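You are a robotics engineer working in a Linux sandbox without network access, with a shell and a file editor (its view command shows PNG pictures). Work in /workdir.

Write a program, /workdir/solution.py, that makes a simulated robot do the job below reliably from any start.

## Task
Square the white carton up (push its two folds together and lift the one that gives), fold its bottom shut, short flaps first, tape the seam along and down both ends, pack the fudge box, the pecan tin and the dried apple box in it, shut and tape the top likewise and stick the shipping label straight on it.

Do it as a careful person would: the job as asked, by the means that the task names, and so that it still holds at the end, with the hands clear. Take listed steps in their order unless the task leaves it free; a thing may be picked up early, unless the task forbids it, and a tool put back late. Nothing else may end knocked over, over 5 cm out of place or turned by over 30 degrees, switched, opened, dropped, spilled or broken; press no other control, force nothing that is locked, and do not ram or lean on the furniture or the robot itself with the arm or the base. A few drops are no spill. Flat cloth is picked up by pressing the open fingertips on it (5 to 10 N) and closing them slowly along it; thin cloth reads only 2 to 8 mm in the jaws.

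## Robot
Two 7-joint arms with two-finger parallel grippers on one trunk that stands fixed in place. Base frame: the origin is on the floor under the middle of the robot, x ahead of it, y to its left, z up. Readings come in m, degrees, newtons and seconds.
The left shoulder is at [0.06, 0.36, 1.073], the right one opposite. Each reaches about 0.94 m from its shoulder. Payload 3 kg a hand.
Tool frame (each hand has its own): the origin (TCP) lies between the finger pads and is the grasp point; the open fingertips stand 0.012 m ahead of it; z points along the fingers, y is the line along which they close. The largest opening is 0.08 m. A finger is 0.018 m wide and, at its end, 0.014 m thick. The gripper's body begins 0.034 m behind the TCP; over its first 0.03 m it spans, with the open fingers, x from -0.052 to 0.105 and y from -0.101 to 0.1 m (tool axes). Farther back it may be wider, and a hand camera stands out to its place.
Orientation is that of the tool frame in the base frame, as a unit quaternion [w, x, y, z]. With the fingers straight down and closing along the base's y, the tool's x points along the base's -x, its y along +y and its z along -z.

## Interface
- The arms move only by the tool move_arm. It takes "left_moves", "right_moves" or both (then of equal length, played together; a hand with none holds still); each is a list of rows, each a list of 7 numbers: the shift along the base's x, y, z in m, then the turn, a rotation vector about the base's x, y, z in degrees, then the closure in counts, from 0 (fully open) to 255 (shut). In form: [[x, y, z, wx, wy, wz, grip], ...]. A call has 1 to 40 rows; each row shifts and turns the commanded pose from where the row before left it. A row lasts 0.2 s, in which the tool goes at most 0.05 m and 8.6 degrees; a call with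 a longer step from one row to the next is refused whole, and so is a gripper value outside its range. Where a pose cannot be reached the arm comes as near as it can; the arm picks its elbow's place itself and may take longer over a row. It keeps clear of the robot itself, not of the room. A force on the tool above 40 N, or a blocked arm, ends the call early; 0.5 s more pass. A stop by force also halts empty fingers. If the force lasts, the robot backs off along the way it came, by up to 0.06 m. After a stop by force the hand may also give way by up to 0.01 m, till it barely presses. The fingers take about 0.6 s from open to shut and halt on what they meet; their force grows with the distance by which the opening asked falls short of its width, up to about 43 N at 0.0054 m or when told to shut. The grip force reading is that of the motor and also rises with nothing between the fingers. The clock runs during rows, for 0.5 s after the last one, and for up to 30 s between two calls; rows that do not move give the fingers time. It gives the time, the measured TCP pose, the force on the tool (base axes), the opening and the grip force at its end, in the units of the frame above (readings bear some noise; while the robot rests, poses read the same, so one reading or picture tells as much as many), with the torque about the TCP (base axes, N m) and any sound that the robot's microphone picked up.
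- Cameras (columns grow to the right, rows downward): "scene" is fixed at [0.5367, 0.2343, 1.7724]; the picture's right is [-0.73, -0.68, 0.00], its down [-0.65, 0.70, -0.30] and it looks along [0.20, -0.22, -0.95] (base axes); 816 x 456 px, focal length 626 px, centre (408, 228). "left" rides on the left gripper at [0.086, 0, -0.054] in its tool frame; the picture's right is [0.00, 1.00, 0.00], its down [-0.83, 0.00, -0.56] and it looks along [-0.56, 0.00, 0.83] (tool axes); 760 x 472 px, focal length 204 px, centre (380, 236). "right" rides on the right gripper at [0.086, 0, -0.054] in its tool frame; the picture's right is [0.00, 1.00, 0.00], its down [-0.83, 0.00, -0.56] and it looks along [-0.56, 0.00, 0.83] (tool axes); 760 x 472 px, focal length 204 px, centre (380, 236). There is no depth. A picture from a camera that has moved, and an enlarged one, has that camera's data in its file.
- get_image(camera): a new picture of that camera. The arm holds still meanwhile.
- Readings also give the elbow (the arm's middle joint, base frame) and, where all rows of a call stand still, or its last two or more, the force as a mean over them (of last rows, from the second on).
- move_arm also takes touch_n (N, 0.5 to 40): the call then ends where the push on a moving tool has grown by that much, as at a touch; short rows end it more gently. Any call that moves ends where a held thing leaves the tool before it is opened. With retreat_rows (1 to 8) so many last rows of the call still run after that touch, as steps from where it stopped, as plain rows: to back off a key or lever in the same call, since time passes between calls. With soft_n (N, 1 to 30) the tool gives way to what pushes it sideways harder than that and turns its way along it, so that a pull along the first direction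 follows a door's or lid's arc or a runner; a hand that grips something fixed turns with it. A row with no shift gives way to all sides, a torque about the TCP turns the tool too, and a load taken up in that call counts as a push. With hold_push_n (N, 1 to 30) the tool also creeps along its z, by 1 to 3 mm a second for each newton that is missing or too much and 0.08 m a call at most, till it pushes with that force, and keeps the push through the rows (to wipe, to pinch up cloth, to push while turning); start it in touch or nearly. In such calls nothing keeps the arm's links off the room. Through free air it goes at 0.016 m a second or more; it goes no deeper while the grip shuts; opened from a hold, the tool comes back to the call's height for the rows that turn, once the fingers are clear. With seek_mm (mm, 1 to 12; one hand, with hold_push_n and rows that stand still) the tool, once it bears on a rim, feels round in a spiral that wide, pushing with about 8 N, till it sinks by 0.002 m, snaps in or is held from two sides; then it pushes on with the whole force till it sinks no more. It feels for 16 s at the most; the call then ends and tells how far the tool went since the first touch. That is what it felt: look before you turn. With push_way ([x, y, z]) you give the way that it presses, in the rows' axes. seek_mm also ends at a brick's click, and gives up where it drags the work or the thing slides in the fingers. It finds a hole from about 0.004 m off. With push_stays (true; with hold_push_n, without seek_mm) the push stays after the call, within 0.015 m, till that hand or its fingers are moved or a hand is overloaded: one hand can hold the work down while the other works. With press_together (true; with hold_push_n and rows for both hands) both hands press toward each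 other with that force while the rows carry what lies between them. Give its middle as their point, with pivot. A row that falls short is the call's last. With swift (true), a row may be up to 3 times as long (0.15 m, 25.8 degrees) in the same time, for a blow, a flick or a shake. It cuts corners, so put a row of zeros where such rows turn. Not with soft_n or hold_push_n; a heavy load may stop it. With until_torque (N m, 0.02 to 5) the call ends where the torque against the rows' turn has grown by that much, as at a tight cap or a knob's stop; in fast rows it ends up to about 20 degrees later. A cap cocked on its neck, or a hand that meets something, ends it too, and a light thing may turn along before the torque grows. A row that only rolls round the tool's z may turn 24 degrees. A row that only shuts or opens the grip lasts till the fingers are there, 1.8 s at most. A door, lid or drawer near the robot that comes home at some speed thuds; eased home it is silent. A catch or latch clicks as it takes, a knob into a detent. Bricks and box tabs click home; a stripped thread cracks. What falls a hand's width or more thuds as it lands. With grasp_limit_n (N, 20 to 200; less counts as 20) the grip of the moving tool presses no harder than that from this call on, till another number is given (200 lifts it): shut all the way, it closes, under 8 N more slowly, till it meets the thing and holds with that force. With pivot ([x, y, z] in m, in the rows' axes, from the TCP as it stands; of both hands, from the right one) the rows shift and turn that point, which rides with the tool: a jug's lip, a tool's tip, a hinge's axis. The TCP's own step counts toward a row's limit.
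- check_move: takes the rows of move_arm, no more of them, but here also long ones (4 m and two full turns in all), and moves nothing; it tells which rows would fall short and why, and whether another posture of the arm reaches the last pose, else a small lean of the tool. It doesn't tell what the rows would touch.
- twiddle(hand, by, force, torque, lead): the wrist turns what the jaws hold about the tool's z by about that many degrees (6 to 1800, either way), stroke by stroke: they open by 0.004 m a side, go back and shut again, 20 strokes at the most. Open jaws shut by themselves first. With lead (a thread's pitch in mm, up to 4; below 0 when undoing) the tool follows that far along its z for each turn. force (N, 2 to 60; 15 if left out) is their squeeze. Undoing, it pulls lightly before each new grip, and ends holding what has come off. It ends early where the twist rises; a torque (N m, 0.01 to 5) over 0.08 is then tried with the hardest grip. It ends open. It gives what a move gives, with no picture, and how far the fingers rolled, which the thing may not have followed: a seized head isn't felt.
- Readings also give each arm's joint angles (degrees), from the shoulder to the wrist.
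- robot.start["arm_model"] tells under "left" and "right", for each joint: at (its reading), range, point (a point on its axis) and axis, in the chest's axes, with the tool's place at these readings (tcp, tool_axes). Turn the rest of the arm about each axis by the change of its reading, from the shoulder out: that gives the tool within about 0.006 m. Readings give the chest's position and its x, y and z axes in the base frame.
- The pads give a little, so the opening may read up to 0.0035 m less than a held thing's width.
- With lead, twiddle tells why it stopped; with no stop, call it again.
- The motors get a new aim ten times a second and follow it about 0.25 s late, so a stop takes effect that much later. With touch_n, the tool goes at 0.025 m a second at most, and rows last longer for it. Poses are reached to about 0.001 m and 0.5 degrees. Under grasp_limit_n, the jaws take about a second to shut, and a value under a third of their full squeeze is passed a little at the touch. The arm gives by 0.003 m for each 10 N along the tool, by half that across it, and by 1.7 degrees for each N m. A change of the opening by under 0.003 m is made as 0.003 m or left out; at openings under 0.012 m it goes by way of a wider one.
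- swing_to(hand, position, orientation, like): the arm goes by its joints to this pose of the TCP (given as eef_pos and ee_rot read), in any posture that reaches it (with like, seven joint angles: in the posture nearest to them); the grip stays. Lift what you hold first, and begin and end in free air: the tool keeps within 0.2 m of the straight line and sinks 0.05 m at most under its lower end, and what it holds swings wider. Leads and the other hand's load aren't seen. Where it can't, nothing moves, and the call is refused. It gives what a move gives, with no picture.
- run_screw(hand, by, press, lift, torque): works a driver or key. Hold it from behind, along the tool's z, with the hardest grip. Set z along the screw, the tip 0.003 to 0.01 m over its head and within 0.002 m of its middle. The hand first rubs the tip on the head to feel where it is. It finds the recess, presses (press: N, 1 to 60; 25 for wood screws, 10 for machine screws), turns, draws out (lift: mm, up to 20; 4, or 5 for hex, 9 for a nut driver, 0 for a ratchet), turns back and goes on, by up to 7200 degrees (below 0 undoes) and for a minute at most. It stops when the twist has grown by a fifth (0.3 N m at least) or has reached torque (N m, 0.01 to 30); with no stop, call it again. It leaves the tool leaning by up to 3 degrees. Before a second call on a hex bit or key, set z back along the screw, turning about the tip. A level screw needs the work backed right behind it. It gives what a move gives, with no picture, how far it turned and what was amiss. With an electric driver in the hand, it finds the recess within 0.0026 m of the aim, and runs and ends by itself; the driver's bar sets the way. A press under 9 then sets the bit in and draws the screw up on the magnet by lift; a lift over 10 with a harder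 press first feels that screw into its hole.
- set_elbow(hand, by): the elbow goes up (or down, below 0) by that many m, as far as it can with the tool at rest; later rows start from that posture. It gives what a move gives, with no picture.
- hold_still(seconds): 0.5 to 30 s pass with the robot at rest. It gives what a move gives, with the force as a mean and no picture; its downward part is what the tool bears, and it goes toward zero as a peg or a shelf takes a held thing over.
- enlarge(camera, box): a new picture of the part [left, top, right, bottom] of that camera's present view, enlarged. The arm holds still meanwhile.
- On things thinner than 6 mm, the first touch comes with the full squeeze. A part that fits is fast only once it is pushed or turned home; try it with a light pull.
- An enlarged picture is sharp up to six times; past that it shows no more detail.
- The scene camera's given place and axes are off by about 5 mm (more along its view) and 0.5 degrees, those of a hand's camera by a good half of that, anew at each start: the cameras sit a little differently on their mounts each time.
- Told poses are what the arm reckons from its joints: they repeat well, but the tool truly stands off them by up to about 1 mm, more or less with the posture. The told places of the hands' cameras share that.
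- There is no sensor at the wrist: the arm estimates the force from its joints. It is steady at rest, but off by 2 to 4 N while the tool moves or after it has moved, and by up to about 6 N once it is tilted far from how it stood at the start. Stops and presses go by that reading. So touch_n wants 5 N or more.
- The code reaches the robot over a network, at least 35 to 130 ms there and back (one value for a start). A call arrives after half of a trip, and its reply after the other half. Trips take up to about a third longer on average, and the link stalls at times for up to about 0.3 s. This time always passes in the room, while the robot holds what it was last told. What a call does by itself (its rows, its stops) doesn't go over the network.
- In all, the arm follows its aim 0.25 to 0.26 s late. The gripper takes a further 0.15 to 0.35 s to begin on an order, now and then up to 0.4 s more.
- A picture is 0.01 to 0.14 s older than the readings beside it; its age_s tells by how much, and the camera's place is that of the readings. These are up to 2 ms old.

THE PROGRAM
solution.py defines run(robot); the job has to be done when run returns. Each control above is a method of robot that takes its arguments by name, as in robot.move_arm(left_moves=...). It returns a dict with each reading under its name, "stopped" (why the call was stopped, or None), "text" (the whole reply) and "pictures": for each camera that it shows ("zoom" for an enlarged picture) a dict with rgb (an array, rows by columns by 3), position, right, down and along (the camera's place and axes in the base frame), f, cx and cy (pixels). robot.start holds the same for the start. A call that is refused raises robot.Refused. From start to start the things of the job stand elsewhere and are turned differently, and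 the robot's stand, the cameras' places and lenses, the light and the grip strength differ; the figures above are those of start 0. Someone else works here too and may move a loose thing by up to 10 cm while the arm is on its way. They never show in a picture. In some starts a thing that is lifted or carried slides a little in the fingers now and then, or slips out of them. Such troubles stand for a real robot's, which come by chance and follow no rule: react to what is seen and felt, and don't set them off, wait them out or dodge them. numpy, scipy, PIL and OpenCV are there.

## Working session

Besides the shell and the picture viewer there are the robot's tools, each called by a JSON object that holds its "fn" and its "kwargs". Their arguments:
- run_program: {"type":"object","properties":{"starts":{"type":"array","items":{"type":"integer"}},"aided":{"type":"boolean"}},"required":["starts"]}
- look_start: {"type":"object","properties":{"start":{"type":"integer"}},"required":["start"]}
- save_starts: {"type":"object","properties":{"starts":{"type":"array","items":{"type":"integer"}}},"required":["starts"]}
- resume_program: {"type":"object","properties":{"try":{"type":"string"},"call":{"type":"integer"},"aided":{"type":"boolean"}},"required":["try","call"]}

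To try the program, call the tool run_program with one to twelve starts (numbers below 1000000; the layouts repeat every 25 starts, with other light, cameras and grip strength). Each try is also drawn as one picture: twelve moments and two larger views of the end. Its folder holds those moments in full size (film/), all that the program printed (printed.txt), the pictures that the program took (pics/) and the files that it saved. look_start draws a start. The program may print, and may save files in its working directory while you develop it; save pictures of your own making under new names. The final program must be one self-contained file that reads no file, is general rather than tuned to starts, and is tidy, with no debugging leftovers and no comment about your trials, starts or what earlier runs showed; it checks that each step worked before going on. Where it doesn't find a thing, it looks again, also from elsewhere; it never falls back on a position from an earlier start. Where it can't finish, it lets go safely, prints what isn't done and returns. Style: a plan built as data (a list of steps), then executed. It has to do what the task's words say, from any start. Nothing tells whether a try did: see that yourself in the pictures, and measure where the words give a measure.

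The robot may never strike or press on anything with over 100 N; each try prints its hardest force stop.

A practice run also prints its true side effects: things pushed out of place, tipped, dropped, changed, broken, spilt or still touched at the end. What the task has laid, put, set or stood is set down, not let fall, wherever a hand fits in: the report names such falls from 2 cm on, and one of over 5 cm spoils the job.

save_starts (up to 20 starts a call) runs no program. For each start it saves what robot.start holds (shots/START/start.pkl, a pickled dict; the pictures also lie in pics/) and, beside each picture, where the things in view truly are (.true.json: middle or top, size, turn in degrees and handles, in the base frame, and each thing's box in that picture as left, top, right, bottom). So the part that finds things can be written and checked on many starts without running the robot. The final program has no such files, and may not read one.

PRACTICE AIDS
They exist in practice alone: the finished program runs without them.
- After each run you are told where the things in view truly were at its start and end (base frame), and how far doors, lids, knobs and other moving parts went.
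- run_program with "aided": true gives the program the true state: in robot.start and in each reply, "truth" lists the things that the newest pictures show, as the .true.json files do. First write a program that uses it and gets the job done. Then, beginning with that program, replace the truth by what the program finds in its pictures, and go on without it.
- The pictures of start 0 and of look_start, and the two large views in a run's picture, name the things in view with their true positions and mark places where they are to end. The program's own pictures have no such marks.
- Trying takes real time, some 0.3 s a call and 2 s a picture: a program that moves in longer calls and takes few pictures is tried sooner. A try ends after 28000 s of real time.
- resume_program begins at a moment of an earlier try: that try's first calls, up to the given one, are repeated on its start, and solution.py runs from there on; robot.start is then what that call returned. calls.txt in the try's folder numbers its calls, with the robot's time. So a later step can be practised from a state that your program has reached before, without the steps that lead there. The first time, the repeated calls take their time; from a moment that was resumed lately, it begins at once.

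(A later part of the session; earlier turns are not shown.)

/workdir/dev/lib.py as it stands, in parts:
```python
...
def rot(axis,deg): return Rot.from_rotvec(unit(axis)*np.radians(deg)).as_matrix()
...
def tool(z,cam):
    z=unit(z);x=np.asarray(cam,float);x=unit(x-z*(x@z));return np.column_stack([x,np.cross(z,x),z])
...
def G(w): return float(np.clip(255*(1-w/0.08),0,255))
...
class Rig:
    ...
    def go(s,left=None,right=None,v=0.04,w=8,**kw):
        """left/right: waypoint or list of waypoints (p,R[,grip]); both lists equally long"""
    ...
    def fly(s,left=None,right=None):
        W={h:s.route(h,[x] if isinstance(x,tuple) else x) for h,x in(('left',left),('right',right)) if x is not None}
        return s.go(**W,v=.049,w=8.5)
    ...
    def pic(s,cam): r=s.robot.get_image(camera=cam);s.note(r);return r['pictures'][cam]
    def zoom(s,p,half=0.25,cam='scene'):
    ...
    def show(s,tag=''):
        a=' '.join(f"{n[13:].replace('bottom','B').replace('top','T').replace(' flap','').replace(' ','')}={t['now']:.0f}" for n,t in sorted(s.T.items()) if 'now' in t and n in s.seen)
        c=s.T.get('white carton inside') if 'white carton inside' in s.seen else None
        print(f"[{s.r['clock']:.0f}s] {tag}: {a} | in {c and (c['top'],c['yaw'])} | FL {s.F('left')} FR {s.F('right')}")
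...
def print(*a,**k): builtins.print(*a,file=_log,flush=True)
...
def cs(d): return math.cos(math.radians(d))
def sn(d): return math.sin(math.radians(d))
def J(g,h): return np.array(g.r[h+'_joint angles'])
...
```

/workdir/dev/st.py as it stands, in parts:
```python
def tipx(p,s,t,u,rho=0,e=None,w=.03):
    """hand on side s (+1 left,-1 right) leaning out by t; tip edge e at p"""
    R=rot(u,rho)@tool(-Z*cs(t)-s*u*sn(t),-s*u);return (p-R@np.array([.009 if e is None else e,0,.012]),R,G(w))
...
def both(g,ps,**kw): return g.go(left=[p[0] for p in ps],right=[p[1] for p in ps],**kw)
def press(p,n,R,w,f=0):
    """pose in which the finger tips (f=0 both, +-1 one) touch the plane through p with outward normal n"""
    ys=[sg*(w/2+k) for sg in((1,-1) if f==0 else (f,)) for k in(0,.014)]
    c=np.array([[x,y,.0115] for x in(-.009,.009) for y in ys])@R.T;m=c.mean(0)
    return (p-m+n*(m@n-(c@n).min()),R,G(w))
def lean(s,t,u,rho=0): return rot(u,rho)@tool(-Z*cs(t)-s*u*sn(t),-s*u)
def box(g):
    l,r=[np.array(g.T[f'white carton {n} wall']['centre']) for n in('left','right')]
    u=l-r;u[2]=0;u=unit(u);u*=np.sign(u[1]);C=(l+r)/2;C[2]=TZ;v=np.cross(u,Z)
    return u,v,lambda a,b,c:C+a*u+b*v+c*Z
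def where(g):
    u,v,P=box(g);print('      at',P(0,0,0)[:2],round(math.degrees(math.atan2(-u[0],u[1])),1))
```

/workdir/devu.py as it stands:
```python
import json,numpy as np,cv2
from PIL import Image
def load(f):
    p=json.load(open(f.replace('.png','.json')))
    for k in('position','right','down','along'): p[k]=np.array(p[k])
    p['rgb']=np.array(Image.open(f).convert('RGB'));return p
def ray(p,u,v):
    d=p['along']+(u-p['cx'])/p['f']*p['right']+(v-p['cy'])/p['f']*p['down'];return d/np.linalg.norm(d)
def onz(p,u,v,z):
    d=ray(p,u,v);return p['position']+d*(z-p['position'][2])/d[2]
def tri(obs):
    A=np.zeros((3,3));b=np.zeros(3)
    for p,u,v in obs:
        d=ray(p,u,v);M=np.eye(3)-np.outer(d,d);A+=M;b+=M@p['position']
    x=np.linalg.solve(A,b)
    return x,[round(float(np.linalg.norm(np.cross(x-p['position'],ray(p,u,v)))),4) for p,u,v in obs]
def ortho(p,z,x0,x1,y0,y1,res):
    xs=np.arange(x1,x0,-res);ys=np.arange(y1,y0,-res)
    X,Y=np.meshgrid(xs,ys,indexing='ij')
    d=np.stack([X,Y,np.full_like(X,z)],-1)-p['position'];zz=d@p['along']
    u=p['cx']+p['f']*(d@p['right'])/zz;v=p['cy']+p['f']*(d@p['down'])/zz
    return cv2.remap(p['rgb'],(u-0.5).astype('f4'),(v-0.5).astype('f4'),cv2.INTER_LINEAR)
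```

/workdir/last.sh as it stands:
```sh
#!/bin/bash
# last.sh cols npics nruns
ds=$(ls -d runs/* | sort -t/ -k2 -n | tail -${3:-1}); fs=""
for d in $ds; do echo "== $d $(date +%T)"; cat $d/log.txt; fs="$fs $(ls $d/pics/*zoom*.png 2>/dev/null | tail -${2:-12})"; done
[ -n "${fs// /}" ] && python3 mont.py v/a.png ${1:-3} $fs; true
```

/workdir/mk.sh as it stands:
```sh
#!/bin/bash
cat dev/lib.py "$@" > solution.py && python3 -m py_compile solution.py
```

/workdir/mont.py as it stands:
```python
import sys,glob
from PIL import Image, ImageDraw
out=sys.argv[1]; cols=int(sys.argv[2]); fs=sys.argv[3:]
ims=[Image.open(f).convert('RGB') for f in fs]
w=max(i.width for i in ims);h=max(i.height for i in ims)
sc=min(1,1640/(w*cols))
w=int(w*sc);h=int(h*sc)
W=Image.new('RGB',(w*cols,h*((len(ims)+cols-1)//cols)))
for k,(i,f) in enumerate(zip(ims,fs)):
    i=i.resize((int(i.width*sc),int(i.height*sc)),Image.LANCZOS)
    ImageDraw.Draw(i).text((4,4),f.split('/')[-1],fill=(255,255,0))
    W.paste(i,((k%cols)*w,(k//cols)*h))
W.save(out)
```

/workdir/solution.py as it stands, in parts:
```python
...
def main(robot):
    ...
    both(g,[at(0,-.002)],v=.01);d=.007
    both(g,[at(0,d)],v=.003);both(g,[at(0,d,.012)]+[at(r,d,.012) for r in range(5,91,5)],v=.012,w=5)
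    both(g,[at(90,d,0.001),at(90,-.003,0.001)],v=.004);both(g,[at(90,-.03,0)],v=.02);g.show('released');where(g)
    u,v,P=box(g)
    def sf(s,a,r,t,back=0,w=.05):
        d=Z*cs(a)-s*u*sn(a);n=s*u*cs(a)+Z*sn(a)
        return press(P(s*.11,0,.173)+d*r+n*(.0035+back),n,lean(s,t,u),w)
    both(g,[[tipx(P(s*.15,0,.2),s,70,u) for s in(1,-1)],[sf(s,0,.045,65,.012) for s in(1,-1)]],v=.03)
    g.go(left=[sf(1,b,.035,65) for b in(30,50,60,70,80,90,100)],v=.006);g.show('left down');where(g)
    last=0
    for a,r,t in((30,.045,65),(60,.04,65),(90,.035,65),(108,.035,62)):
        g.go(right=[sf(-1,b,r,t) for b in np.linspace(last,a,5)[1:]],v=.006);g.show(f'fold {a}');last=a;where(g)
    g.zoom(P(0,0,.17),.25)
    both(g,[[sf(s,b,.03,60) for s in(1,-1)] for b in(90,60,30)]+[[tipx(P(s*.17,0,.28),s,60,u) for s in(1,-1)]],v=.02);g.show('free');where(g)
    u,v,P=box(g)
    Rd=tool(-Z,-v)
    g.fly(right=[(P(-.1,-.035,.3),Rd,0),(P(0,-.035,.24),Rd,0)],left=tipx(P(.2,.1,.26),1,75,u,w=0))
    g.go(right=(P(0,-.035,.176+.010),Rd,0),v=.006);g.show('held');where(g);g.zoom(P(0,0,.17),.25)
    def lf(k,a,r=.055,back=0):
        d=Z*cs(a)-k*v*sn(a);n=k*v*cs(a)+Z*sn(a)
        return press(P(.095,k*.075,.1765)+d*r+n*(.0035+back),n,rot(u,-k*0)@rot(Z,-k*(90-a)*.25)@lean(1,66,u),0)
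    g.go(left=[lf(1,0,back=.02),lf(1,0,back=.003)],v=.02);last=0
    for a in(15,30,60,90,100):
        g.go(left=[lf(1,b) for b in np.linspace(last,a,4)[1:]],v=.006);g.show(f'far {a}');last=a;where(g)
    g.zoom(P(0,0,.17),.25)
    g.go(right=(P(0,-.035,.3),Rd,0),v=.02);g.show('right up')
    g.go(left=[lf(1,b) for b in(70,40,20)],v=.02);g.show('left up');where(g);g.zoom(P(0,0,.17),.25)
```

View /workdir/v/a.png

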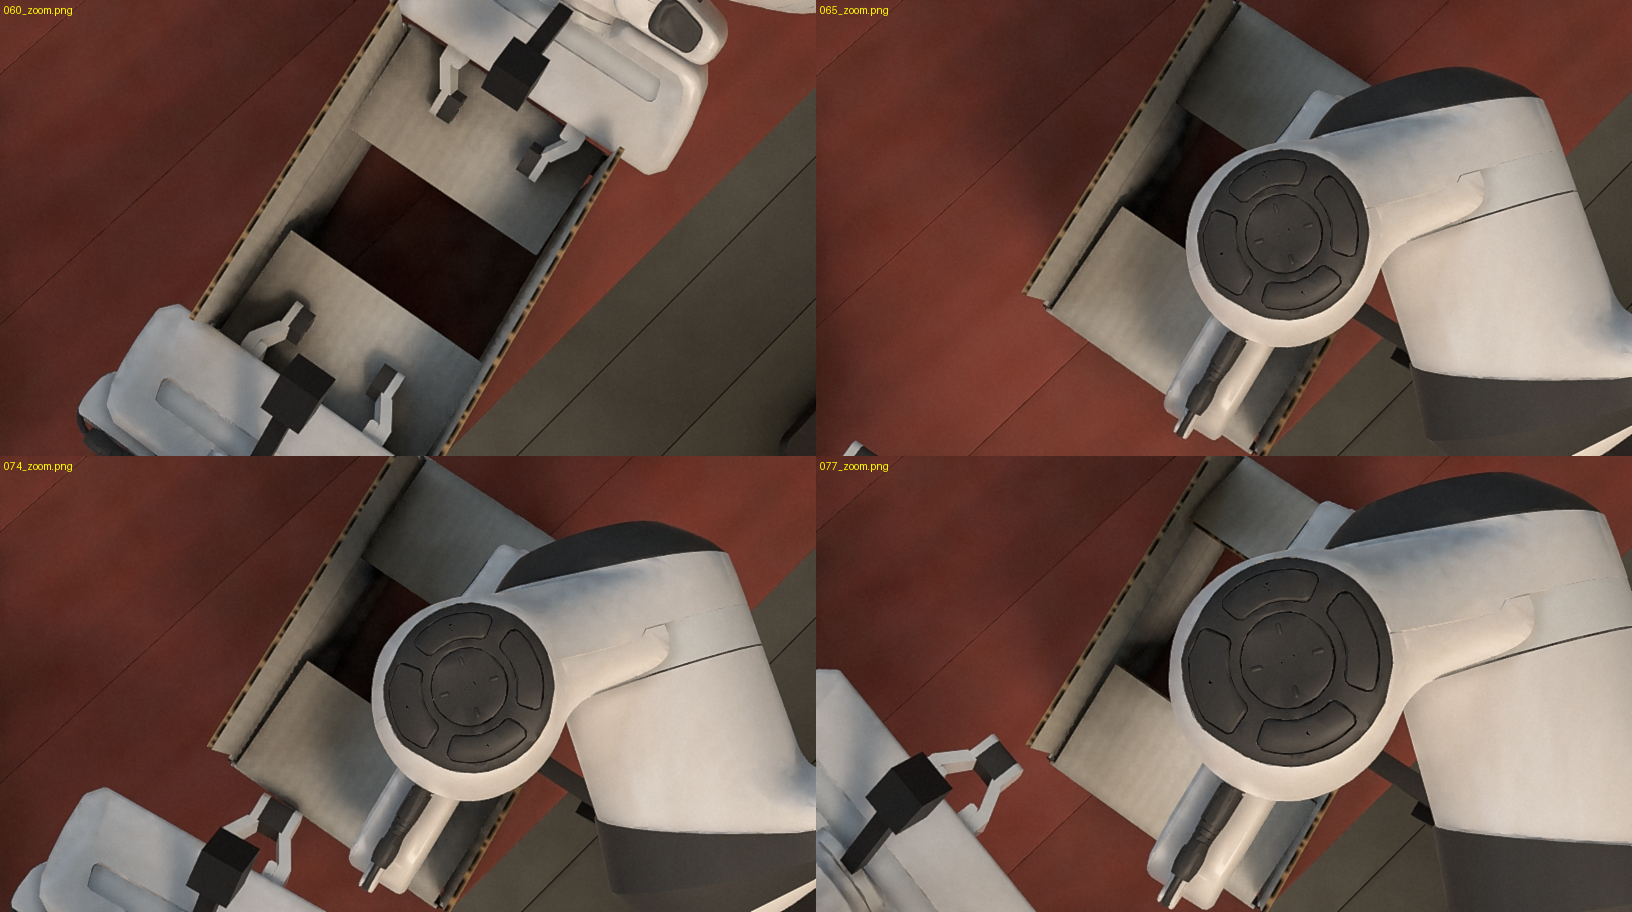

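```bash
cd /workdir
cat tab.py | head -40; python3 - < tab.py | head -60; cat lay.py; ls v | head -50; sed -n 28,42p runs/031_start37/calls.txt
```

```text
import json,pickle,numpy as np
for s in range(28):
    T={}
    for c in ['scene','left','right']:
        for t in json.load(open(f'shots/{s}/pics/000_{c}.true.json'))['things']: T[t['name']]=t
    d=pickle.load(open(f'shots/{s}/start.pkl','rb'))
    def f(n):
        t=T.get(n)
        if not t: return 'none'
        c=t.get('centre',t.get('top'))
        return f"{c[0]:.3f},{c[1]:+.3f},{c[2]:.3f} {t.get('yaw',0):+4.0f}"
    print(s,'| box',f('white carton inside'),T['white carton inside']['size'] if 'white carton inside' in T else '','| gun',f('blue tape gun'),'| lab',f('shipping label'),'| F',f('fudge box'),'| P',f('pecan tin'),'| A',f('dried apple box'))
    print('     cam',d['pictures']['scene']['position'],d['pictures']['scene']['f'],d['pictures']['left']['f'],d['chest position'],[ (n,T[n]['size']) for n in ['fudge box','pecan tin','dried apple box','blue tape gun','shipping label'] if n in T] if s<4 else '', [n for n in T if 'carton' not in n and n not in ('fudge box','pecan tin','dried apple box','blue tape gun','shipping label')])
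0 | box 0.684,+0.220,0.818  -93 [0.208, 0.138] | gun 0.742,+0.438,0.769   -5 | lab 0.823,-0.250,0.815  -90 | F 0.613,-0.236,0.758  -86 | P 0.697,-0.245,0.771   +3 | A 0.693,-0.442,0.760  -48
     cam [0.5367 0.2343 1.7724] 626.4 204.4 [0.0001, 0.0, 1.0729] [('fudge box', [0.1, 0.052, 0.036]), ('pecan tin', [0.056, 0.056, 0.062]), ('dried apple box', [0.05, 0.085, 0.04]), ('blue tape gun', [0.307, 0.125, 0.058]), ('shipping label', [0.076, 0.114, 0.0])] []
1 | box 0.709,+0.248,0.818  -92 [0.208, 0.138] | gun none | lab 0.768,-0.200,0.815 -109 | F 0.624,-0.191,0.758 -143 | P 0.819,-0.345,0.771  +78 | A 0.624,-0.340,0.760 -170
     cam [0.53   0.1293 1.7791] 626.4 204.4 [-0.0001, 0.0, 1.073] [('fudge box', [0.1, 0.052, 0.036]), ('pecan tin', [0.056, 0.056, 0.062]), ('dried apple box', [0.05, 0.085, 0.04]), ('shipping label', [0.076, 0.114, 0.0])] ['label feeder']
2 | box 0.524,+0.365,0.818  -68 [0.208, 0.138] | gun none | lab 0.820,+0.047,0.815  -64 | F 0.629,-0.020,0.758 -164 | P 0.693,-0.165,0.771  +56 | A 0.901,-0.071,0.760  +11
     cam [ 0.4808 -0.1136  1.7372] 465.7 204.4 [-0.0001, -0.0, 1.0731] [('fudge box', [0.1, 0.052, 0.036]), ('pecan tin', [0.056, 0.056, 0.062]), ('dried apple box', [0.05, 0.085, 0.04]), ('shipping label', [0.076, 0.114, 0.0])] []
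3 | box 0.608,+0.314,0.818  -81 [0.208, 0.138] | gun none | lab 0.790,-0.132,0.815  -90 | F 0.703,-0.184,0.758  -90 | P 0.620,-0.035,0.771  -77 | A 0.596,-0.154,0.760  +66
     cam [ 0.4905 -0.0887  1.7492] 491.4 204.4 [-0.0001, -0.0, 1.0729] [('fudge box', [0.1, 0.052, 0.036]), ('pecan tin', [0.056, 0.056, 0.062]), ('dried apple box', [0.05, 0.085, 0.04]), ('shipping label', [0.076, 0.114, 0.0])] ['label feeder', 'leaflet']
4 | box 0.717,+0.188,0.818  -97 [0.208, 0.138] | gun 0.826,+0.491,0.769  -12 | lab 0.822,-0.202,0.815  -97 | F 0.615,-0.163,0.758  -93 | P 0.810,-0.303,0.771   -7 | A 0.560,-0.269,0.760 +176
     cam [0.5716 0.0681 1.7623] 555.7 204.4 [0.0002, -0.0, 1.0729]  ['label feeder']
5 | box 0.717,+0.199,0.818  -96 [0.208, 0.138] | gun none | lab 0.806,-0.283,0.815  -96 | F 0.596,-0.203,0.758  +36 | P 0.799,-0.164,0.771 -176 | A 0.595,-0.376,0.760  -44
     cam [0.5196 0.2036 1.7541] 552.1 204.4 [0.0001, -0.0002, 1.073]  ['label feeder']
6 | box 0.597,+0.328,0.818  -61 [0.208, 0.138] | gun 0.709,+0.618,0.769   +8 | lab 0.856,+0.036,0.815  -61 | F 0.694,-0.095,0.758 -122 | P 0.701,+0.020,0.771 -169 | A 0.828,-0.119,0.760 +141
     cam [ 0.5151 -0.1885  1.9536] 577.3 204.4 [-0.0, 0.0, 1.0729]  []
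7 | box 0.648,+0.241,0.818  -85 [0.208, 0.138] | gun 0.743,+0.563,0.769  -24 | lab 0.849,-0.073,0.815 -120 | F 0.704,-0.075,0.758  -59 | P 0.902,+0.202,0.771 -104 | A 0.696,-0.199,0.760 -162
     cam [0.5755 0.0658 1.7385] 437.5 204.4 [-0.0002, 0.0, 1.073]  ['label feeder']
8 | box 0.640,+0.161,0.818  -84 [0.208, 0.138] | gun none | lab 0.794,-0.209,0.815  -72 | F 0.795,-0.384,0.758 -105 | P 0.655,-0.159,0.771 -134 | A 0.663,-0.307,0.760 -121
     cam [ 0.3798 -0.1601  1.8081] 626.4 204.4 [-0.0001, -0.0, 1.0728]  ['label feeder']
9 | box 0.715,+0.224,0.818 -105 [0.208, 0.138] | gun none | lab 0.834,-0.150,0.815  -89 | F 0.588,-0.221,0.758  -84 | P 0.805,-0.270,0.771  +52 | A 0.698,-0.265,0.760 -170
     cam [0.4931 0.2408 1.7071] 626.4 204.4 [0.0001, 0.0001, 1.073]  ['label feeder']
10 | box 0.684,+0.137,0.818 -103 [0.208, 0.138] | gun 0.909,+0.344,0.769  -23 | lab 0.771,-0.230,0.815 -104 | F 0.633,-0.282,0.758  +72 | P 0.803,-0.396,0.771  -93 | A 0.589,-0.490,0.760 +102
     cam [ 0.5323 -0.0098  1.7934] 438.6 204.4 [-0.0002, -0.0, 1.0729]  []
11 | box 0.729,+0.366,0.818 -104 [0.208, 0.138] | gun none | lab 0.924,-0.132,0.815  -98 | F 0.700,-0.147,0.758  -40 | P 0.871,+0.015,0.771 -132 | A 0.774,-0.267,0.760 -175
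     cam [ 0.3112 -0.5288  1.7908] 611.6 204.4 [-0.0002, 0.0, 1.073]  []
12 | box 0.643,+0.178,0.818  -89 [0.208, 0.138] | gun none | lab 0.803,-0.216,0.815 -115 | F 0.677,-0.237,0.758   +3 | P 0.507,-0.434,0.771  -43 | A 0.642,-0.367,0.760  -29
     cam [ 0.4285 -0.1506  1.795 ] 626.4 204.4 [0.0, -0.0001, 1.0732]  ['label feeder']
13 | box 0.701,+0.348,0.818  -80 [0.208, 0.138] | gun none | lab 0.873,-0.027,0.815 -100 | F 0.650,-0.035,0.758 -164 | P 0.764,-0.037,0.771  -52 | A 0.653,-0.144,0.760  -82
     cam [ 0.4869 -0.1297  1.9728] 584.1 204.4 [-0.0001, 0.0, 1.0729]  []
14 | box 0.696,+0.142,0.818  -90 [0.208, 0.138] | gun 0.738,+0.376,0.769   +3 | lab 0.769,-0.222,0.815  -77 | F 0.709,-0.354,0.758   +6 | P 0.604,-0.224,0.771  +53 | A 0.556,-0.345,0.760 +163
     cam [ 0.3576 -0.0206  2.0667] 626.4 204.4 [-0.0, 0.0, 1.0729]  ['label feeder']
15 | box 0.601,+0.250,0.818  -91 [0.208, 0.138] | gun 0.812,+0.464,0.769  -14 | lab 0.754,-0.209,0.815  -73 | F 0.620,-0.094,0.758 +163 | P 0.784,-0.069,0.771  -39 | A 0.604,-0.257,0.760  +79
     cam [0.4864 0.1702 1.7502] 613.0 204.4 [-0.0002, -0.0, 1.0729]  ['label feeder']
16 | box 0.654,+0.344,0.818  -75 [0.208, 0.138] | gun none | lab 0.867,-0.047,0.815 -106 | F 0.646,-0.033,0.758 +176 | P 0.815,+0.080,0.771  -21 | A 0.734,-0.157,0.760  +37
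     cam [ 0.2623 -0.2044  2.244 ] 626.4 204.4 [0.0, -0.0, 1.0729]  []
17 | box 0.632,+0.312,0.818  -88 [0.208, 0.138] | gun 0.642,+0.657,0.769  -19 | lab 0.861,-0.013,0.815  -98 | F 0.600,-0.060,0.758  -78 | P 0.698,-0.054,0.771  +31 | A 0.642,-0.169,0.760  -85
     cam [0.3555 0.0121 1.6912] 626.4 204.4 [-0.0, 0.0, 1.0729]  []
18 | box 0.604,+0.412,0.818  -82 [0.208, 0.138] | gun 0.657,+0.670,0.769  +12 | lab 0.896,+0.067,0.815  -78 | F 0.859,-0.114,0.758  -53 | P 0.763,+0.104,0.771  -73 | A 0.740,-0.175,0.760 +114
     cam [ 0.4775 -0.0819  1.9907] 517.7 204.4 [0.0002, -0.0, 1.073]  []
19 | box 0.596,+0.305,0.818  -82 [0.208, 0.138] | gun none | lab 0.871,-0.069,0.815  -74 | F 0.652,-0.141,0.758   +3 | P 0.723,-0.012,0.771 -122 | A 0.774,-0.154,0.760  +91
     cam [0.3731 0.7816 1.5232] 626.4 204.4 [0.0001, -0.0001, 1.073]  []
20 | box 0.701,+0.320,0.818 +111 [0.208, 0.138] | gun none | lab 0.749,+0.098,0.815 -101 | F 0.625,+0.081,0.758 +106 | P 0.804,-0.048,0.771 +113 | A 0.689,-0.113,0.760  +78
     cam [0.3561 0.1171 1.7324] 626.4 204.4 [-0.0003, 0.0001, 1.0729]  ['label feeder']
21 | box 0.655,+0.284,0.818  -88 [0.208, 0.138] | gun none | lab 0.815,-0.086,0.815  -88 | F 0.665,-0.154,0.758 -131 | P 0.559,-0.082,0.771  +67 | A 0.768,-0.215,0.760 -170
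     cam [0.5278 0.2978 1.7436] 626.4 204.4 [-0.0001, -0.0, 1.0731]  ['label feeder']
22 | box 0.637,+0.293,0.818  -74 [0.208, 0.138] | gun none | lab 0.790,-0.022,0.815  -91 | F 0.623,-0.069,0.758 +161 | P 0.630,-0.171,0.771 +110 | A 0.793,-0.200,0.760  +81
     cam [0.5434 0.0339 1.7695] 572.5 204.4 [0.0001, -0.0001, 1.0731]  ['label feeder']
23 | box 0.664,+0.105,0.818 -106 [0.208, 0.138] | gun 0.822,+0.323,0.769  -18 | lab 0.695,-0.249,0.815 -103 | F 0.533,-0.323,0.758 -120 | P 0.549,-0.190,0.771  +29 | A 0.662,-0.412,0.760 +108
     cam [ 0.2451 -0.0786  2.0771] 626.4 204.4 [0.0, 0.0, 1.0729]  ['label feeder']
24 | box 0.668,+0.237,0.818 -105 [0.208, 0.138] | gun none | lab 0.868,-0.127,0.815  -83 | F 0.660,-0.112,0.758 -179 | P 0.642,-0.259,0.771 -105 | A 0.762,-0.257,0.760 -178
     cam [0.4233 0.1624 1.6954] 547.9 204.4 [0.0, 0.0, 1.073]  ['label feeder']
25 | box 0.684,+0.220,0.818  -93 [0.208, 0.138] | gun 0.742,+0.438,0.769   -5 | lab 0.823,-0.250,0.815  -90 | F 0.613,-0.236,0.758  -86 | P 0.697,-0.245,0.771   +3 | A 0.693,-0.442,0.760  -48
     cam [0.4307 1.0057 1.5256] 626.4 204.4 [-0.0001, -0.0003, 1.0731]  ['label feeder']
26 | box 0.709,+0.248,0.818  -92 [0.208, 0.138] | gun none | lab 0.768,-0.200,0.815 -109 | F 0.624,-0.191,0.758 -143 | P 0.819,-0.345,0.771  +78 | A 0.624,-0.340,0.760 -170
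     cam [0.5952 0.1797 1.7812] 626.4 204.4 [0.0001, -0.0, 1.0731]  ['label feeder']
27 | box 0.524,+0.365,0.818  -68 [0.208, 0.138] | gun 0.600,+0.641,0.769   +4 | lab 0.820,+0.047,0.815  -64 | F 0.629,-0.020,0.758 -164 | P 0.693,-0.165,0.771  +56 | A 0.901,-0.071,0.760  +11
     cam [ 0.4431 -0.0066  1.976 ] 603.4 204.4 [0.0001, -0.0001, 1.073]  []
from devu import *
import pickle
tiles=[]
for s in range(25):
    T={}
    for c in ['scene','left','right']:
        for t in json.load(open(f'shots/{s}/pics/000_{c}.true.json'))['things']: T[t['name']]=t
    d=pickle.load(open(f'shots/{s}/start.pkl','rb'))
    res=0.0033;x0,x1,y0,y1=0.35,1.2,-0.55,0.80
    im=ortho(d['pictures']['scene'],0.75,x0,x1,y0,y1,res)
    def px(p): return (int((y1-p[1])/res),int((x1-p[0])/res))
    def rect(c,sz,yaw,col):
        a=np.radians(yaw);e=np.array([np.cos(a),np.sin(a)]);f=np.array([-e[1],e[0]])
        cv2.polylines(im,[np.array([px(np.array(c[:2])+e*sz[0]/2*i+f*sz[1]/2*j) for i,j in((1,1),(1,-1),(-1,-1),(-1,1))])],True,col,1)
    for n,t in T.items():
        if 'size' in t and 'centre' in t and 'carton' not in n: rect(t['centre'],t['size'],t['yaw'],(0,255,255))
    t=T['white carton inside'];a=np.radians(t['yaw']);e=np.array([np.cos(a),np.sin(a)]);f=np.array([-e[1],e[0]])
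    rect(np.array(t['top'][:2])+e*0.075+f*0.044,(0.37,0.25),t['yaw'],(0,255,0))
    for y in(.36,-.36): cv2.circle(im,px((0.06,y)),int(.79/res),(255,255,0),1)
    cv2.putText(im,str(s),(3,14),0,0.5,(255,255,255),1)
    tiles.append(im)
tiles+= [np.zeros_like(im)]*3
Image.fromarray(np.vstack([np.hstack(tiles[i:i+4]) for i in range(0,28,4)])).save('v/a.png')
a.png
h.py
k1.py
k2.py
m0.png
m12.png
m18.png
m20.png
m6.png
28 47.8 s move_arm
29 50.2 s move_arm
30 51.8 s hold_still
31 51.9 s get_image
32 56.9 s move_arm
33 58.0 s move_arm
34 59.2 s move_arm
35 63.8 s move_arm
36 65.6 s move_arm
37 66.5 s move_arm
38 68.6 s move_arm
39 71.8 s move_arm
40 74.2 s move_arm
41 75.8 s move_arm
42 77.1 s move_arm
```

```bash
cd /workdir && python3 - < lay.py
```

```text
(no output)
```

View /workdir/v/a.png

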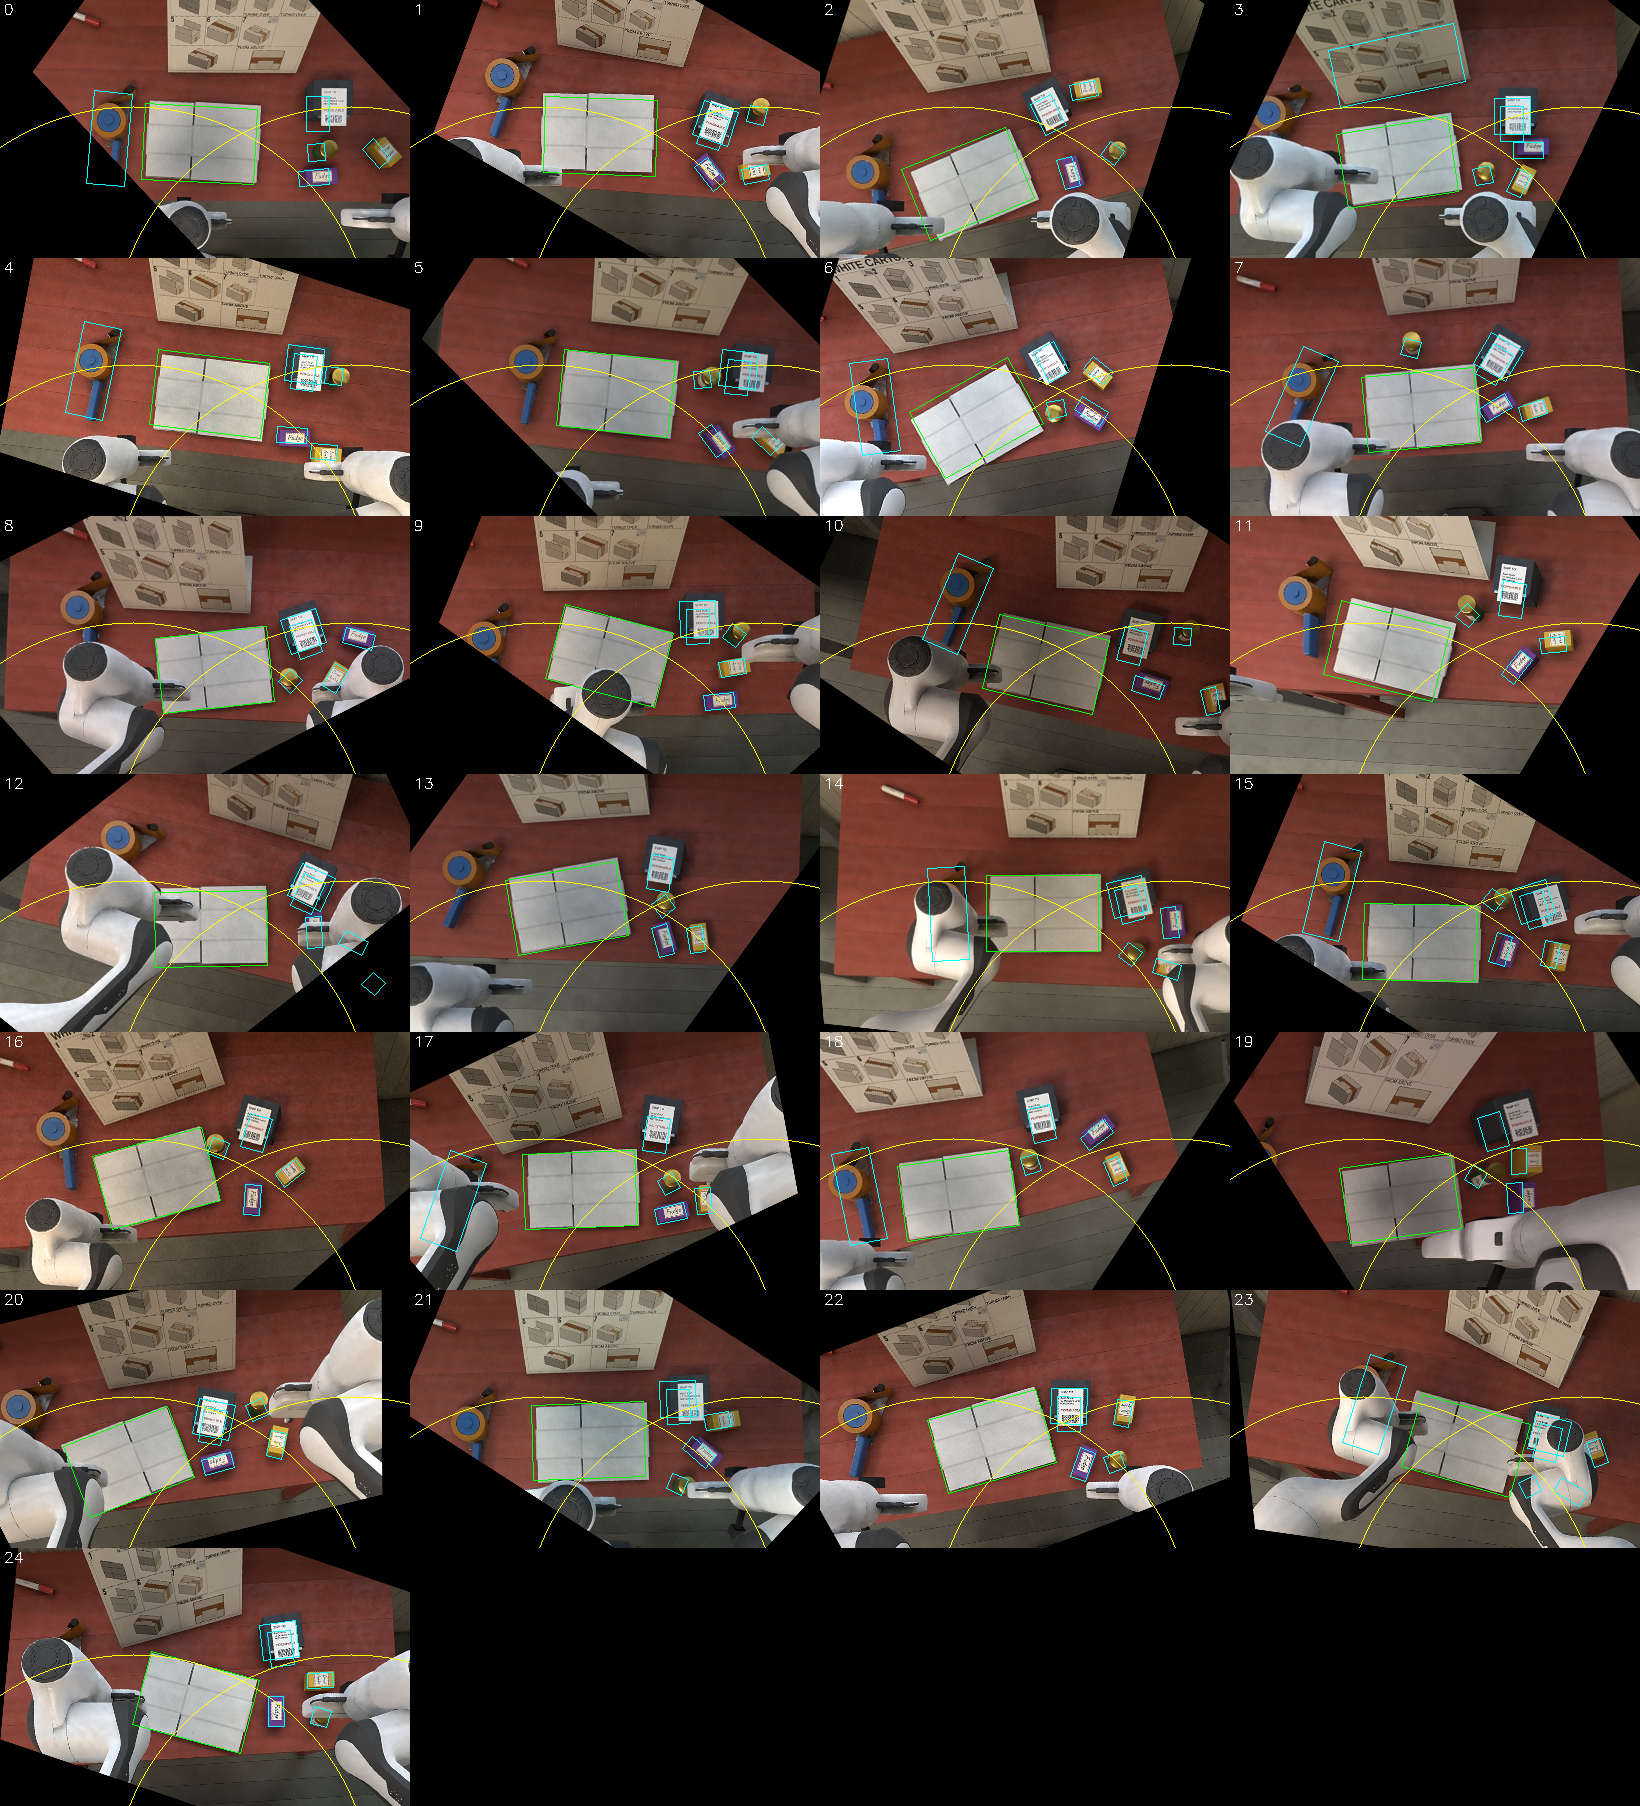

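```bash
cd /workdir && cat >> dev/st.py <<'EOF'
def edge(p,R,e,w,f=0):
    """pose with the tip's edge x=e of finger f (0: between both) at p"""
    return (p-R@np.array([e,f*(w/2+.007),.0115]),R,G(w))
def shut(g,H,pre=58):
    u,v,P=box(g)
    def sf(s,a,r,t,back=0,w=.05,b=0):
        d=Z*cs(a)-s*u*sn(a);n=s*u*cs(a)+Z*sn(a)
        return press(P(s*.11,b,H-.003)+d*r+n*(.0035+back),n,lean(s,t,u),w)
    both(g,[[tipx(P(s*.15,0,H+.03),s,70,u) for s in(1,-1)],[sf(1,pre,.04,65,.015),sf(-1,0,.045,70,.012,b=-.01)]],v=.03)
    if pre: g.go(left=[sf(1,b,.04,65) for b in np.linspace(pre,105,6)]+[sf(1,105,.04,65,-.004)],v=.006);g.show('left down');where(g)
    u,v,P=box(g)
    A=np.linspace(0,105,15)
    g.go(left=None if pre else [sf(1,b,.045-b*.0001,65) for b in A],right=[sf(-1,b,.048-b*.0002,70,b=-.01) for b in A]+[sf(-1,105,.027,70,-.004,b=-.01)],v=.006);g.show('right down');where(g)
    u,v,P=box(g)
    Rf=tool(-Z,v)
    g.go(left=[sf(1,b,.04,65,.004) for b in(90,60)]+[tipx(P(.13,0,H+.09),1,50,u)],v=.02)
    g.fly(left=[(P(.1,-.02,H+.13),tool(-Z,-v),0),(P(.08,.03,H+.13),tool(-Z,u),0),(P(.06,.03,H+.12),Rf,0),(P(.02,.03,H+.07),Rf,0)]);print(J(g,'left'))
    g.go(left=[(P(.016,.03,H+.05),Rf,0),(P(.004,.03,H+.025),Rf,0),(P(0,.03,H+.006),Rf,0)],v=.008);g.show('left holds');where(g);g.zoom(P(0,0,H),.25)
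    u,v,P=box(g)
    g.go(right=[sf(-1,90,.027,70,.01,b=-.01),tipx(P(-.16,-.02,H+.04),-1,70,u,w=0)],v=.02)
    def lf(k,a,R,uu,r=.055,back=0,w=0):
        d=Z*cs(a)-k*v*sn(a);n=k*v*cs(a)+Z*sn(a)
        return press(P(uu,k*.075,H+.0005)+d*r+n*(.0035+back),n,R,w)
    Rn=lambda a:rot(Z,-(35-a*.2))@lean(-1,68,u)
    g.go(right=[tipx(P(-.16,-.11,H+.055),-1,70,u,w=0),lf(-1,0,Rn(0),-.08,back=.025),lf(-1,0,Rn(0),-.08,back=.004)],v=.02);last=0;print(J(g,'right'))
    for a in(20,45,70,92):
        g.go(right=[lf(-1,b,Rn(b),-.08) for b in np.linspace(last,a,4)[1:]],v=.006);g.show(f'near {a}');last=a;where(g)
    g.go(right=lf(-1,92,Rn(92),-.08,back=-.008),v=.003);g.show('near pressed');g.zoom(P(0,0,H),.25)
    u,v,P=box(g)
    Rp=rot(u,-10)@Rf
    g.go(left=[(P(0,.035,H+.11),Rf,0),(P(.02,.11,H+.11),Rp,0),lf(1,0,Rp,.02,.06,.008,.08)],v=.025);g.show('behind');last=0
    for a in(30,60,92):
        g.go(left=[lf(1,b,Rp,.02,.06-b*.0001,0,.08) for b in np.linspace(last,a,5)[1:]],v=.006);g.show(f'far {a}');last=a;where(g)
    g.go(left=lf(1,92,Rp,.02,.05,-.005,.08),v=.003);g.show('far pressed');g.zoom(P(0,0,H),.25)
    u,v,P=box(g)
    g.go(right=[(g.cmd['right'][0]+Z*.07-u*.01,None),edge(P(-.085,0,H+.07),lean(-1,55,u),-.009,.045)],v=.02);g.show('right up')
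    g.go(right=edge(P(-.085,0,H+.001),lean(-1,55,u),-.009,.045),v=.008);g.show('right holds')
    g.go(left=(P(.06,.03,H+.14),Rf,0),v=.02);g.show('left off');where(g);g.zoom(P(0,0,H),.25)
EOF
cat > dev/e1.py <<'EOF'
def main(robot):
    g=Rig(robot,(G(.036),G(.036)));g.pic('scene');shut(g,.176)
EOF
./mk.sh dev/st.py dev/e1.py
```

```text
(no output)
```

{"fn": "resume_program", "kwargs": {"try": "031_start37", "call": 37, "aided": true}}

```text
start 37: the program ran to its end; ended at 123 s after 27 calls; force stops 4, the hardest at 53 N; side effects: none; picture: runs/032_start37/film.png
truly, at the start (base frame, m): fudge box middle [0.677, -0.237, 0.758], turned 3.0 degrees; white carton inside top [0.643, 0.178, 0.818], turned -89.0 degrees; pecan tin middle [0.507, -0.434, 0.771], turned -43.0 degrees; dried apple box middle [0.642, -0.367, 0.76], turned -29.0 degrees; shipping label middle [0.803, -0.216, 0.815], turned -115.0 degrees; white carton left bottom flap middle [0.602, 0.213, 0.748], turned to 0.0 degrees (shut 90.0, open 0.0); white carton left wall middle [0.687, 0.214, 0.748], turned to 2.0 degrees (shut 90.0, open 0.0); white carton front bottom flap middle [0.599, 0.177, 0.742], turned to 0.0 degrees (shut 90.0, open 0.0); white carton left top flap middle [0.772, 0.216, 0.748], turned to 0.0 degrees (shut 90.0, open 0.0); white carton front top flap middle [0.776, 0.18, 0.742], turned to 0.0 degrees (shut 90.0, open 0.0); white carton back bottom flap middle [0.601, 0.027, 0.751], turned to 0.0 degrees (shut 90.0, open 0.0); white carton back wall middle [0.69, 0.029, 0.751], turned to 178.0 degrees (shut 90.0, open 0.0); white carton back top flap middle [0.779, 0.031, 0.751], turned to 0.0 degrees (shut 90.0, open 0.0)
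truly, at the end (base frame, m): white carton middle [0.701, 0.117, 0.866], turned -38.0 degrees; fudge box middle [0.677, -0.237, 0.758], turned 3.0 degrees; white carton inside top [0.748, 0.177, 0.911], turned -38.0 degrees; pecan tin middle [0.507, -0.434, 0.771], turned -43.0 degrees; white carton front bottom flap middle [0.701, 0.117, 0.955], turned to 0.5 degrees (shut 90.0, open 0.0); white carton right bottom flap middle [0.813, 0.127, 0.931], turned to 61.6 degrees (shut 90.0, open 0.0); white carton back bottom flap middle [0.801, 0.234, 0.955], turned to -1.3 degrees (shut 90.0, open 0.0); white carton left bottom flap middle [0.692, 0.219, 0.916], turned to 85.3 degrees (shut 90.0, open 0.0); white carton right wall middle [0.839, 0.106, 0.866], turned to 87.4 degrees (shut 90.0, open 0.0); white carton left wall middle [0.663, 0.244, 0.866], turned to 87.4 degrees (shut 90.0, open 0.0); white carton back wall middle [0.801, 0.233, 0.866], turned to 92.6 degrees (shut 90.0, open 0.0); white carton front top flap middle [0.703, 0.119, 0.778], turned to 4.8 degrees (shut 90.0, open 0.0); white carton left top flap middle [0.663, 0.244, 0.781], turned to 0.3 degrees (shut 90.0, open 0.0); white carton back top flap middle [0.8, 0.232, 0.778], turned to 1.4 degrees (shut 90.0, open 0.0); blue tape gun middle [0.921, 0.409, 0.769], turned -44.0 degrees; leaflet middle [1.093, -0.117, 0.873], turned -107.0 degrees
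truly, parts that move: white carton left bottom flap turns from 90 (shut) to 0 (open) degrees: 0 at the start, 0 to 106.6 on the way, 85.3 at the end; white carton left wall turns from 90 (shut) to 0 (open) degrees: 2 at the start, 2 to 89.4 on the way, 87.4 at the end; white carton front bottom flap turns from 90 (shut) to 0 (open) degrees: 0 at the start, -1.4 to 14.6 on the way, 0.5 at the end; white carton left top flap turns from 90 (shut) to 0 (open) degrees: 0 at the start, 0 to 0.3 on the way, 0.3 at the end; white carton front top flap turns from 90 (shut) to 0 (open) degrees: 0 at the start, -13.5 to 13.7 on the way, 4.8 at the end; white carton back bottom flap turns from 90 (shut) to 0 (open) degrees: 0 at the start, -2.4 to 15.8 on the way, -1.3 at the end; white carton back wall turns from 90 (shut) to 0 (open) degrees: 178 at the start, 90.6 to 178 on the way, 92.6 at the end; white carton back top flap turns from 90 (shut) to 0 (open) degrees: 0 at the start, -8.6 to 7 on the way, 1.4 at the end
```

```bash
cd /workdir && ./last.sh 2 4 1
```

```text
== runs/032_start37 15:25:58
[71s] left down: backB=-1 backwall=93 frontB=-1 frontT=0 leftB=107 leftT=0 leftwall=87 rightB=2 rightT=-0 rightwall=87 | in ([0.676, 0.117, 0.913], -91.0) | FL [ 3.6 -4.8  8.2] FR [ 0.6 -0.3 -2.8]
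      at [0.676 0.113] -1.0
[76s] right down: backB=-1 backwall=93 frontB=-1 frontT=1 leftB=106 leftT=-0 leftwall=87 rightB=83 rightT=0 rightwall=87 | in ([0.681, 0.126, 0.911], -88.0) | FL [4.  3.  3.8] FR [ 0.8 -3.2 22.1]
      at [0.6815 0.1225] 1.8
[ -25.3   44.5   58.3   88.5  -39.6   69.7 -137.9]
[89s] left holds: backB=-1 backT=-0 backwall=93 frontB=-1 leftB=94 leftT=-0 leftwall=87 rightB=104 rightT=0 rightwall=87 | in ([0.68, 0.118, 0.911], -88.0) | FL [2.6 1.5 4.1] FR [1.2 0.3 2.1]
      at [0.68  0.115] 2.0
[-21.1  28.8  58.1 118.6 143.7  17.9   3.3]
[96s] near 20: backB=-1 backT=0 backwall=93 frontB=7 frontT=0 leftB=93 leftT=-0 leftwall=87 rightB=93 rightT=0 rightwall=87 | in ([0.687, 0.119, 0.911], -85.0) | FL [3.3 2.  5.2] FR [-3.9 -1.4 -1.9]
      at [0.6875 0.116 ] 5.4
[97s] near 45: backB=-1 backT=3 backwall=93 frontB=11 frontT=-1 leftB=93 leftT=-0 leftwall=87 rightB=93 rightT=0 rightwall=87 | in ([0.698, 0.123, 0.911], -80.0) | FL [4.3 0.4 4.1] FR [-3.  -2.8  2.3]
      at [0.699 0.12 ] 10.3
[99s] near 70: backB=4 backT=6 backwall=93 frontB=15 frontT=-5 leftB=93 leftT=-0 leftwall=87 rightB=93 rightT=0 rightwall=87 | in ([0.71, 0.127, 0.911], -76.0) | FL [5.4 1.3 4.5] FR [-5.8 -2.1  9.5]
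      at [0.711  0.1245] 14.5
[101s] near 92: backB=13 backT=7 backwall=93 frontB=9 frontT=-13 leftB=93 leftT=-0 leftwall=87 rightB=93 rightT=0 rightwall=87 | in ([0.723, 0.132, 0.91], -74.0) | FL [9.3 1.9 3.6] FR [-10.5  -3.8  12.6]
      at [0.724  0.1285] 16.1
[102s] near pressed: backB=14 backT=7 backwall=93 frontB=8 frontT=-14 leftB=93 leftT=-0 leftwall=87 rightB=93 rightT=0 rightwall=87 | in ([0.724, 0.132, 0.91], -74.0) | FL [9.1 2.2 3.2] FR [-10.4  -3.3  12.1]
[105s] behind: backB=3 backT=2 backwall=92 frontB=3 frontT=-0 leftB=87 leftT=-0 leftwall=88 rightB=87 rightT=0 rightwall=88 | in ([0.763, 0.144, 0.911], -72.0) | FL [ 1.8  0.1 24.2] FR [ 1.  -1.4 -2.3]
[107s] far 30: backB=16 backT=-9 backwall=92 frontB=2 frontT=14 leftB=73 leftT=-0 leftwall=88 rightB=86 rightT=0 rightwall=88 | in ([0.743, 0.136, 0.91], -72.0) | FL [ 5.8 -0.1 17.2] FR [ 1.5 -1.8 -3. ]
      at [0.744  0.1345] 17.7
  STOP: stopped in row 8 (left hand): the force on the tool passed its limit at 43 N (the readings are from after the stop); the commanded pose is now the measured one
[110s] far 60: backB=3 backT=-1 backwall=92 frontB=2 frontT=5 leftB=63 leftT=0 leftwall=88 rightB=78 rightT=0 rightwall=88 | in ([0.724, 0.128, 0.911], -68.0) | FL [3.7 0.  7.1] FR [ 0.2  0.4 -2.4]
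      at [0.7245 0.1255] 22.3
  STOP: stopped in row 6 (left hand): the force on the tool passed its limit at 46 N (the readings are from after the stop); the commanded pose is now the measured one
[111s] far 92: backB=3 backT=-0 backwall=92 frontB=2 frontT=6 leftB=62 leftT=0 leftwall=88 rightB=78 rightT=0 rightwall=88 | in ([0.725, 0.127, 0.911], -67.0) | FL [2.6 0.8 2.1] FR [ 0.2 -0.7 -3. ]
      at [0.7265 0.125 ] 23.4
[117s] far pressed: backB=2 backT=0 backwall=92 frontB=2 frontT=6 leftB=88 leftT=0 leftwall=88 rightB=78 rightT=0 rightwall=88 | in ([0.725, 0.127, 0.911], -66.0) | FL [2.8 2.  3.6] FR [ 1.  -0.1 -2. ]
  STOP: stopped in row 10 (left hand): the force on the tool passed its limit at 50 N (the readings are from after the stop); the commanded pose is now the measured one
[119s] right up: backB=-1 backT=2 backwall=93 frontB=1 frontT=5 leftB=86 leftT=0 leftwall=87 rightB=65 rightT=0 rightwall=87 | in ([0.757, 0.158, 0.911], -42.0) | FL [4.1 0.7 9.7] FR [0.7 0.1 2.5]
  STOP: stopped in row 5 (right hand): the force on the tool passed its limit at 53 N (the readings are from after the stop); the commanded pose is now the measured one
[121s] right holds: backB=-2 backT=4 backwall=93 frontB=0 frontT=5 leftB=86 leftT=0 leftwall=87 rightB=62 rightT=0 rightwall=87 | in ([0.761, 0.167, 0.911], -39.0) | FL [3.  5.3 3.7] FR [-1.1 -4.   0. ]
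[123s] left off: backB=-1 backT=1 backwall=93 frontB=0 frontT=5 leftB=85 leftT=0 leftwall=87 rightB=62 rightT=0 rightwall=87 | in ([0.748, 0.177, 0.911], -38.0) | FL [ 2.   0.9 -0.2] FR [ 0.7 -1.5 -2.3]
      at [0.751 0.175] 51.9
```

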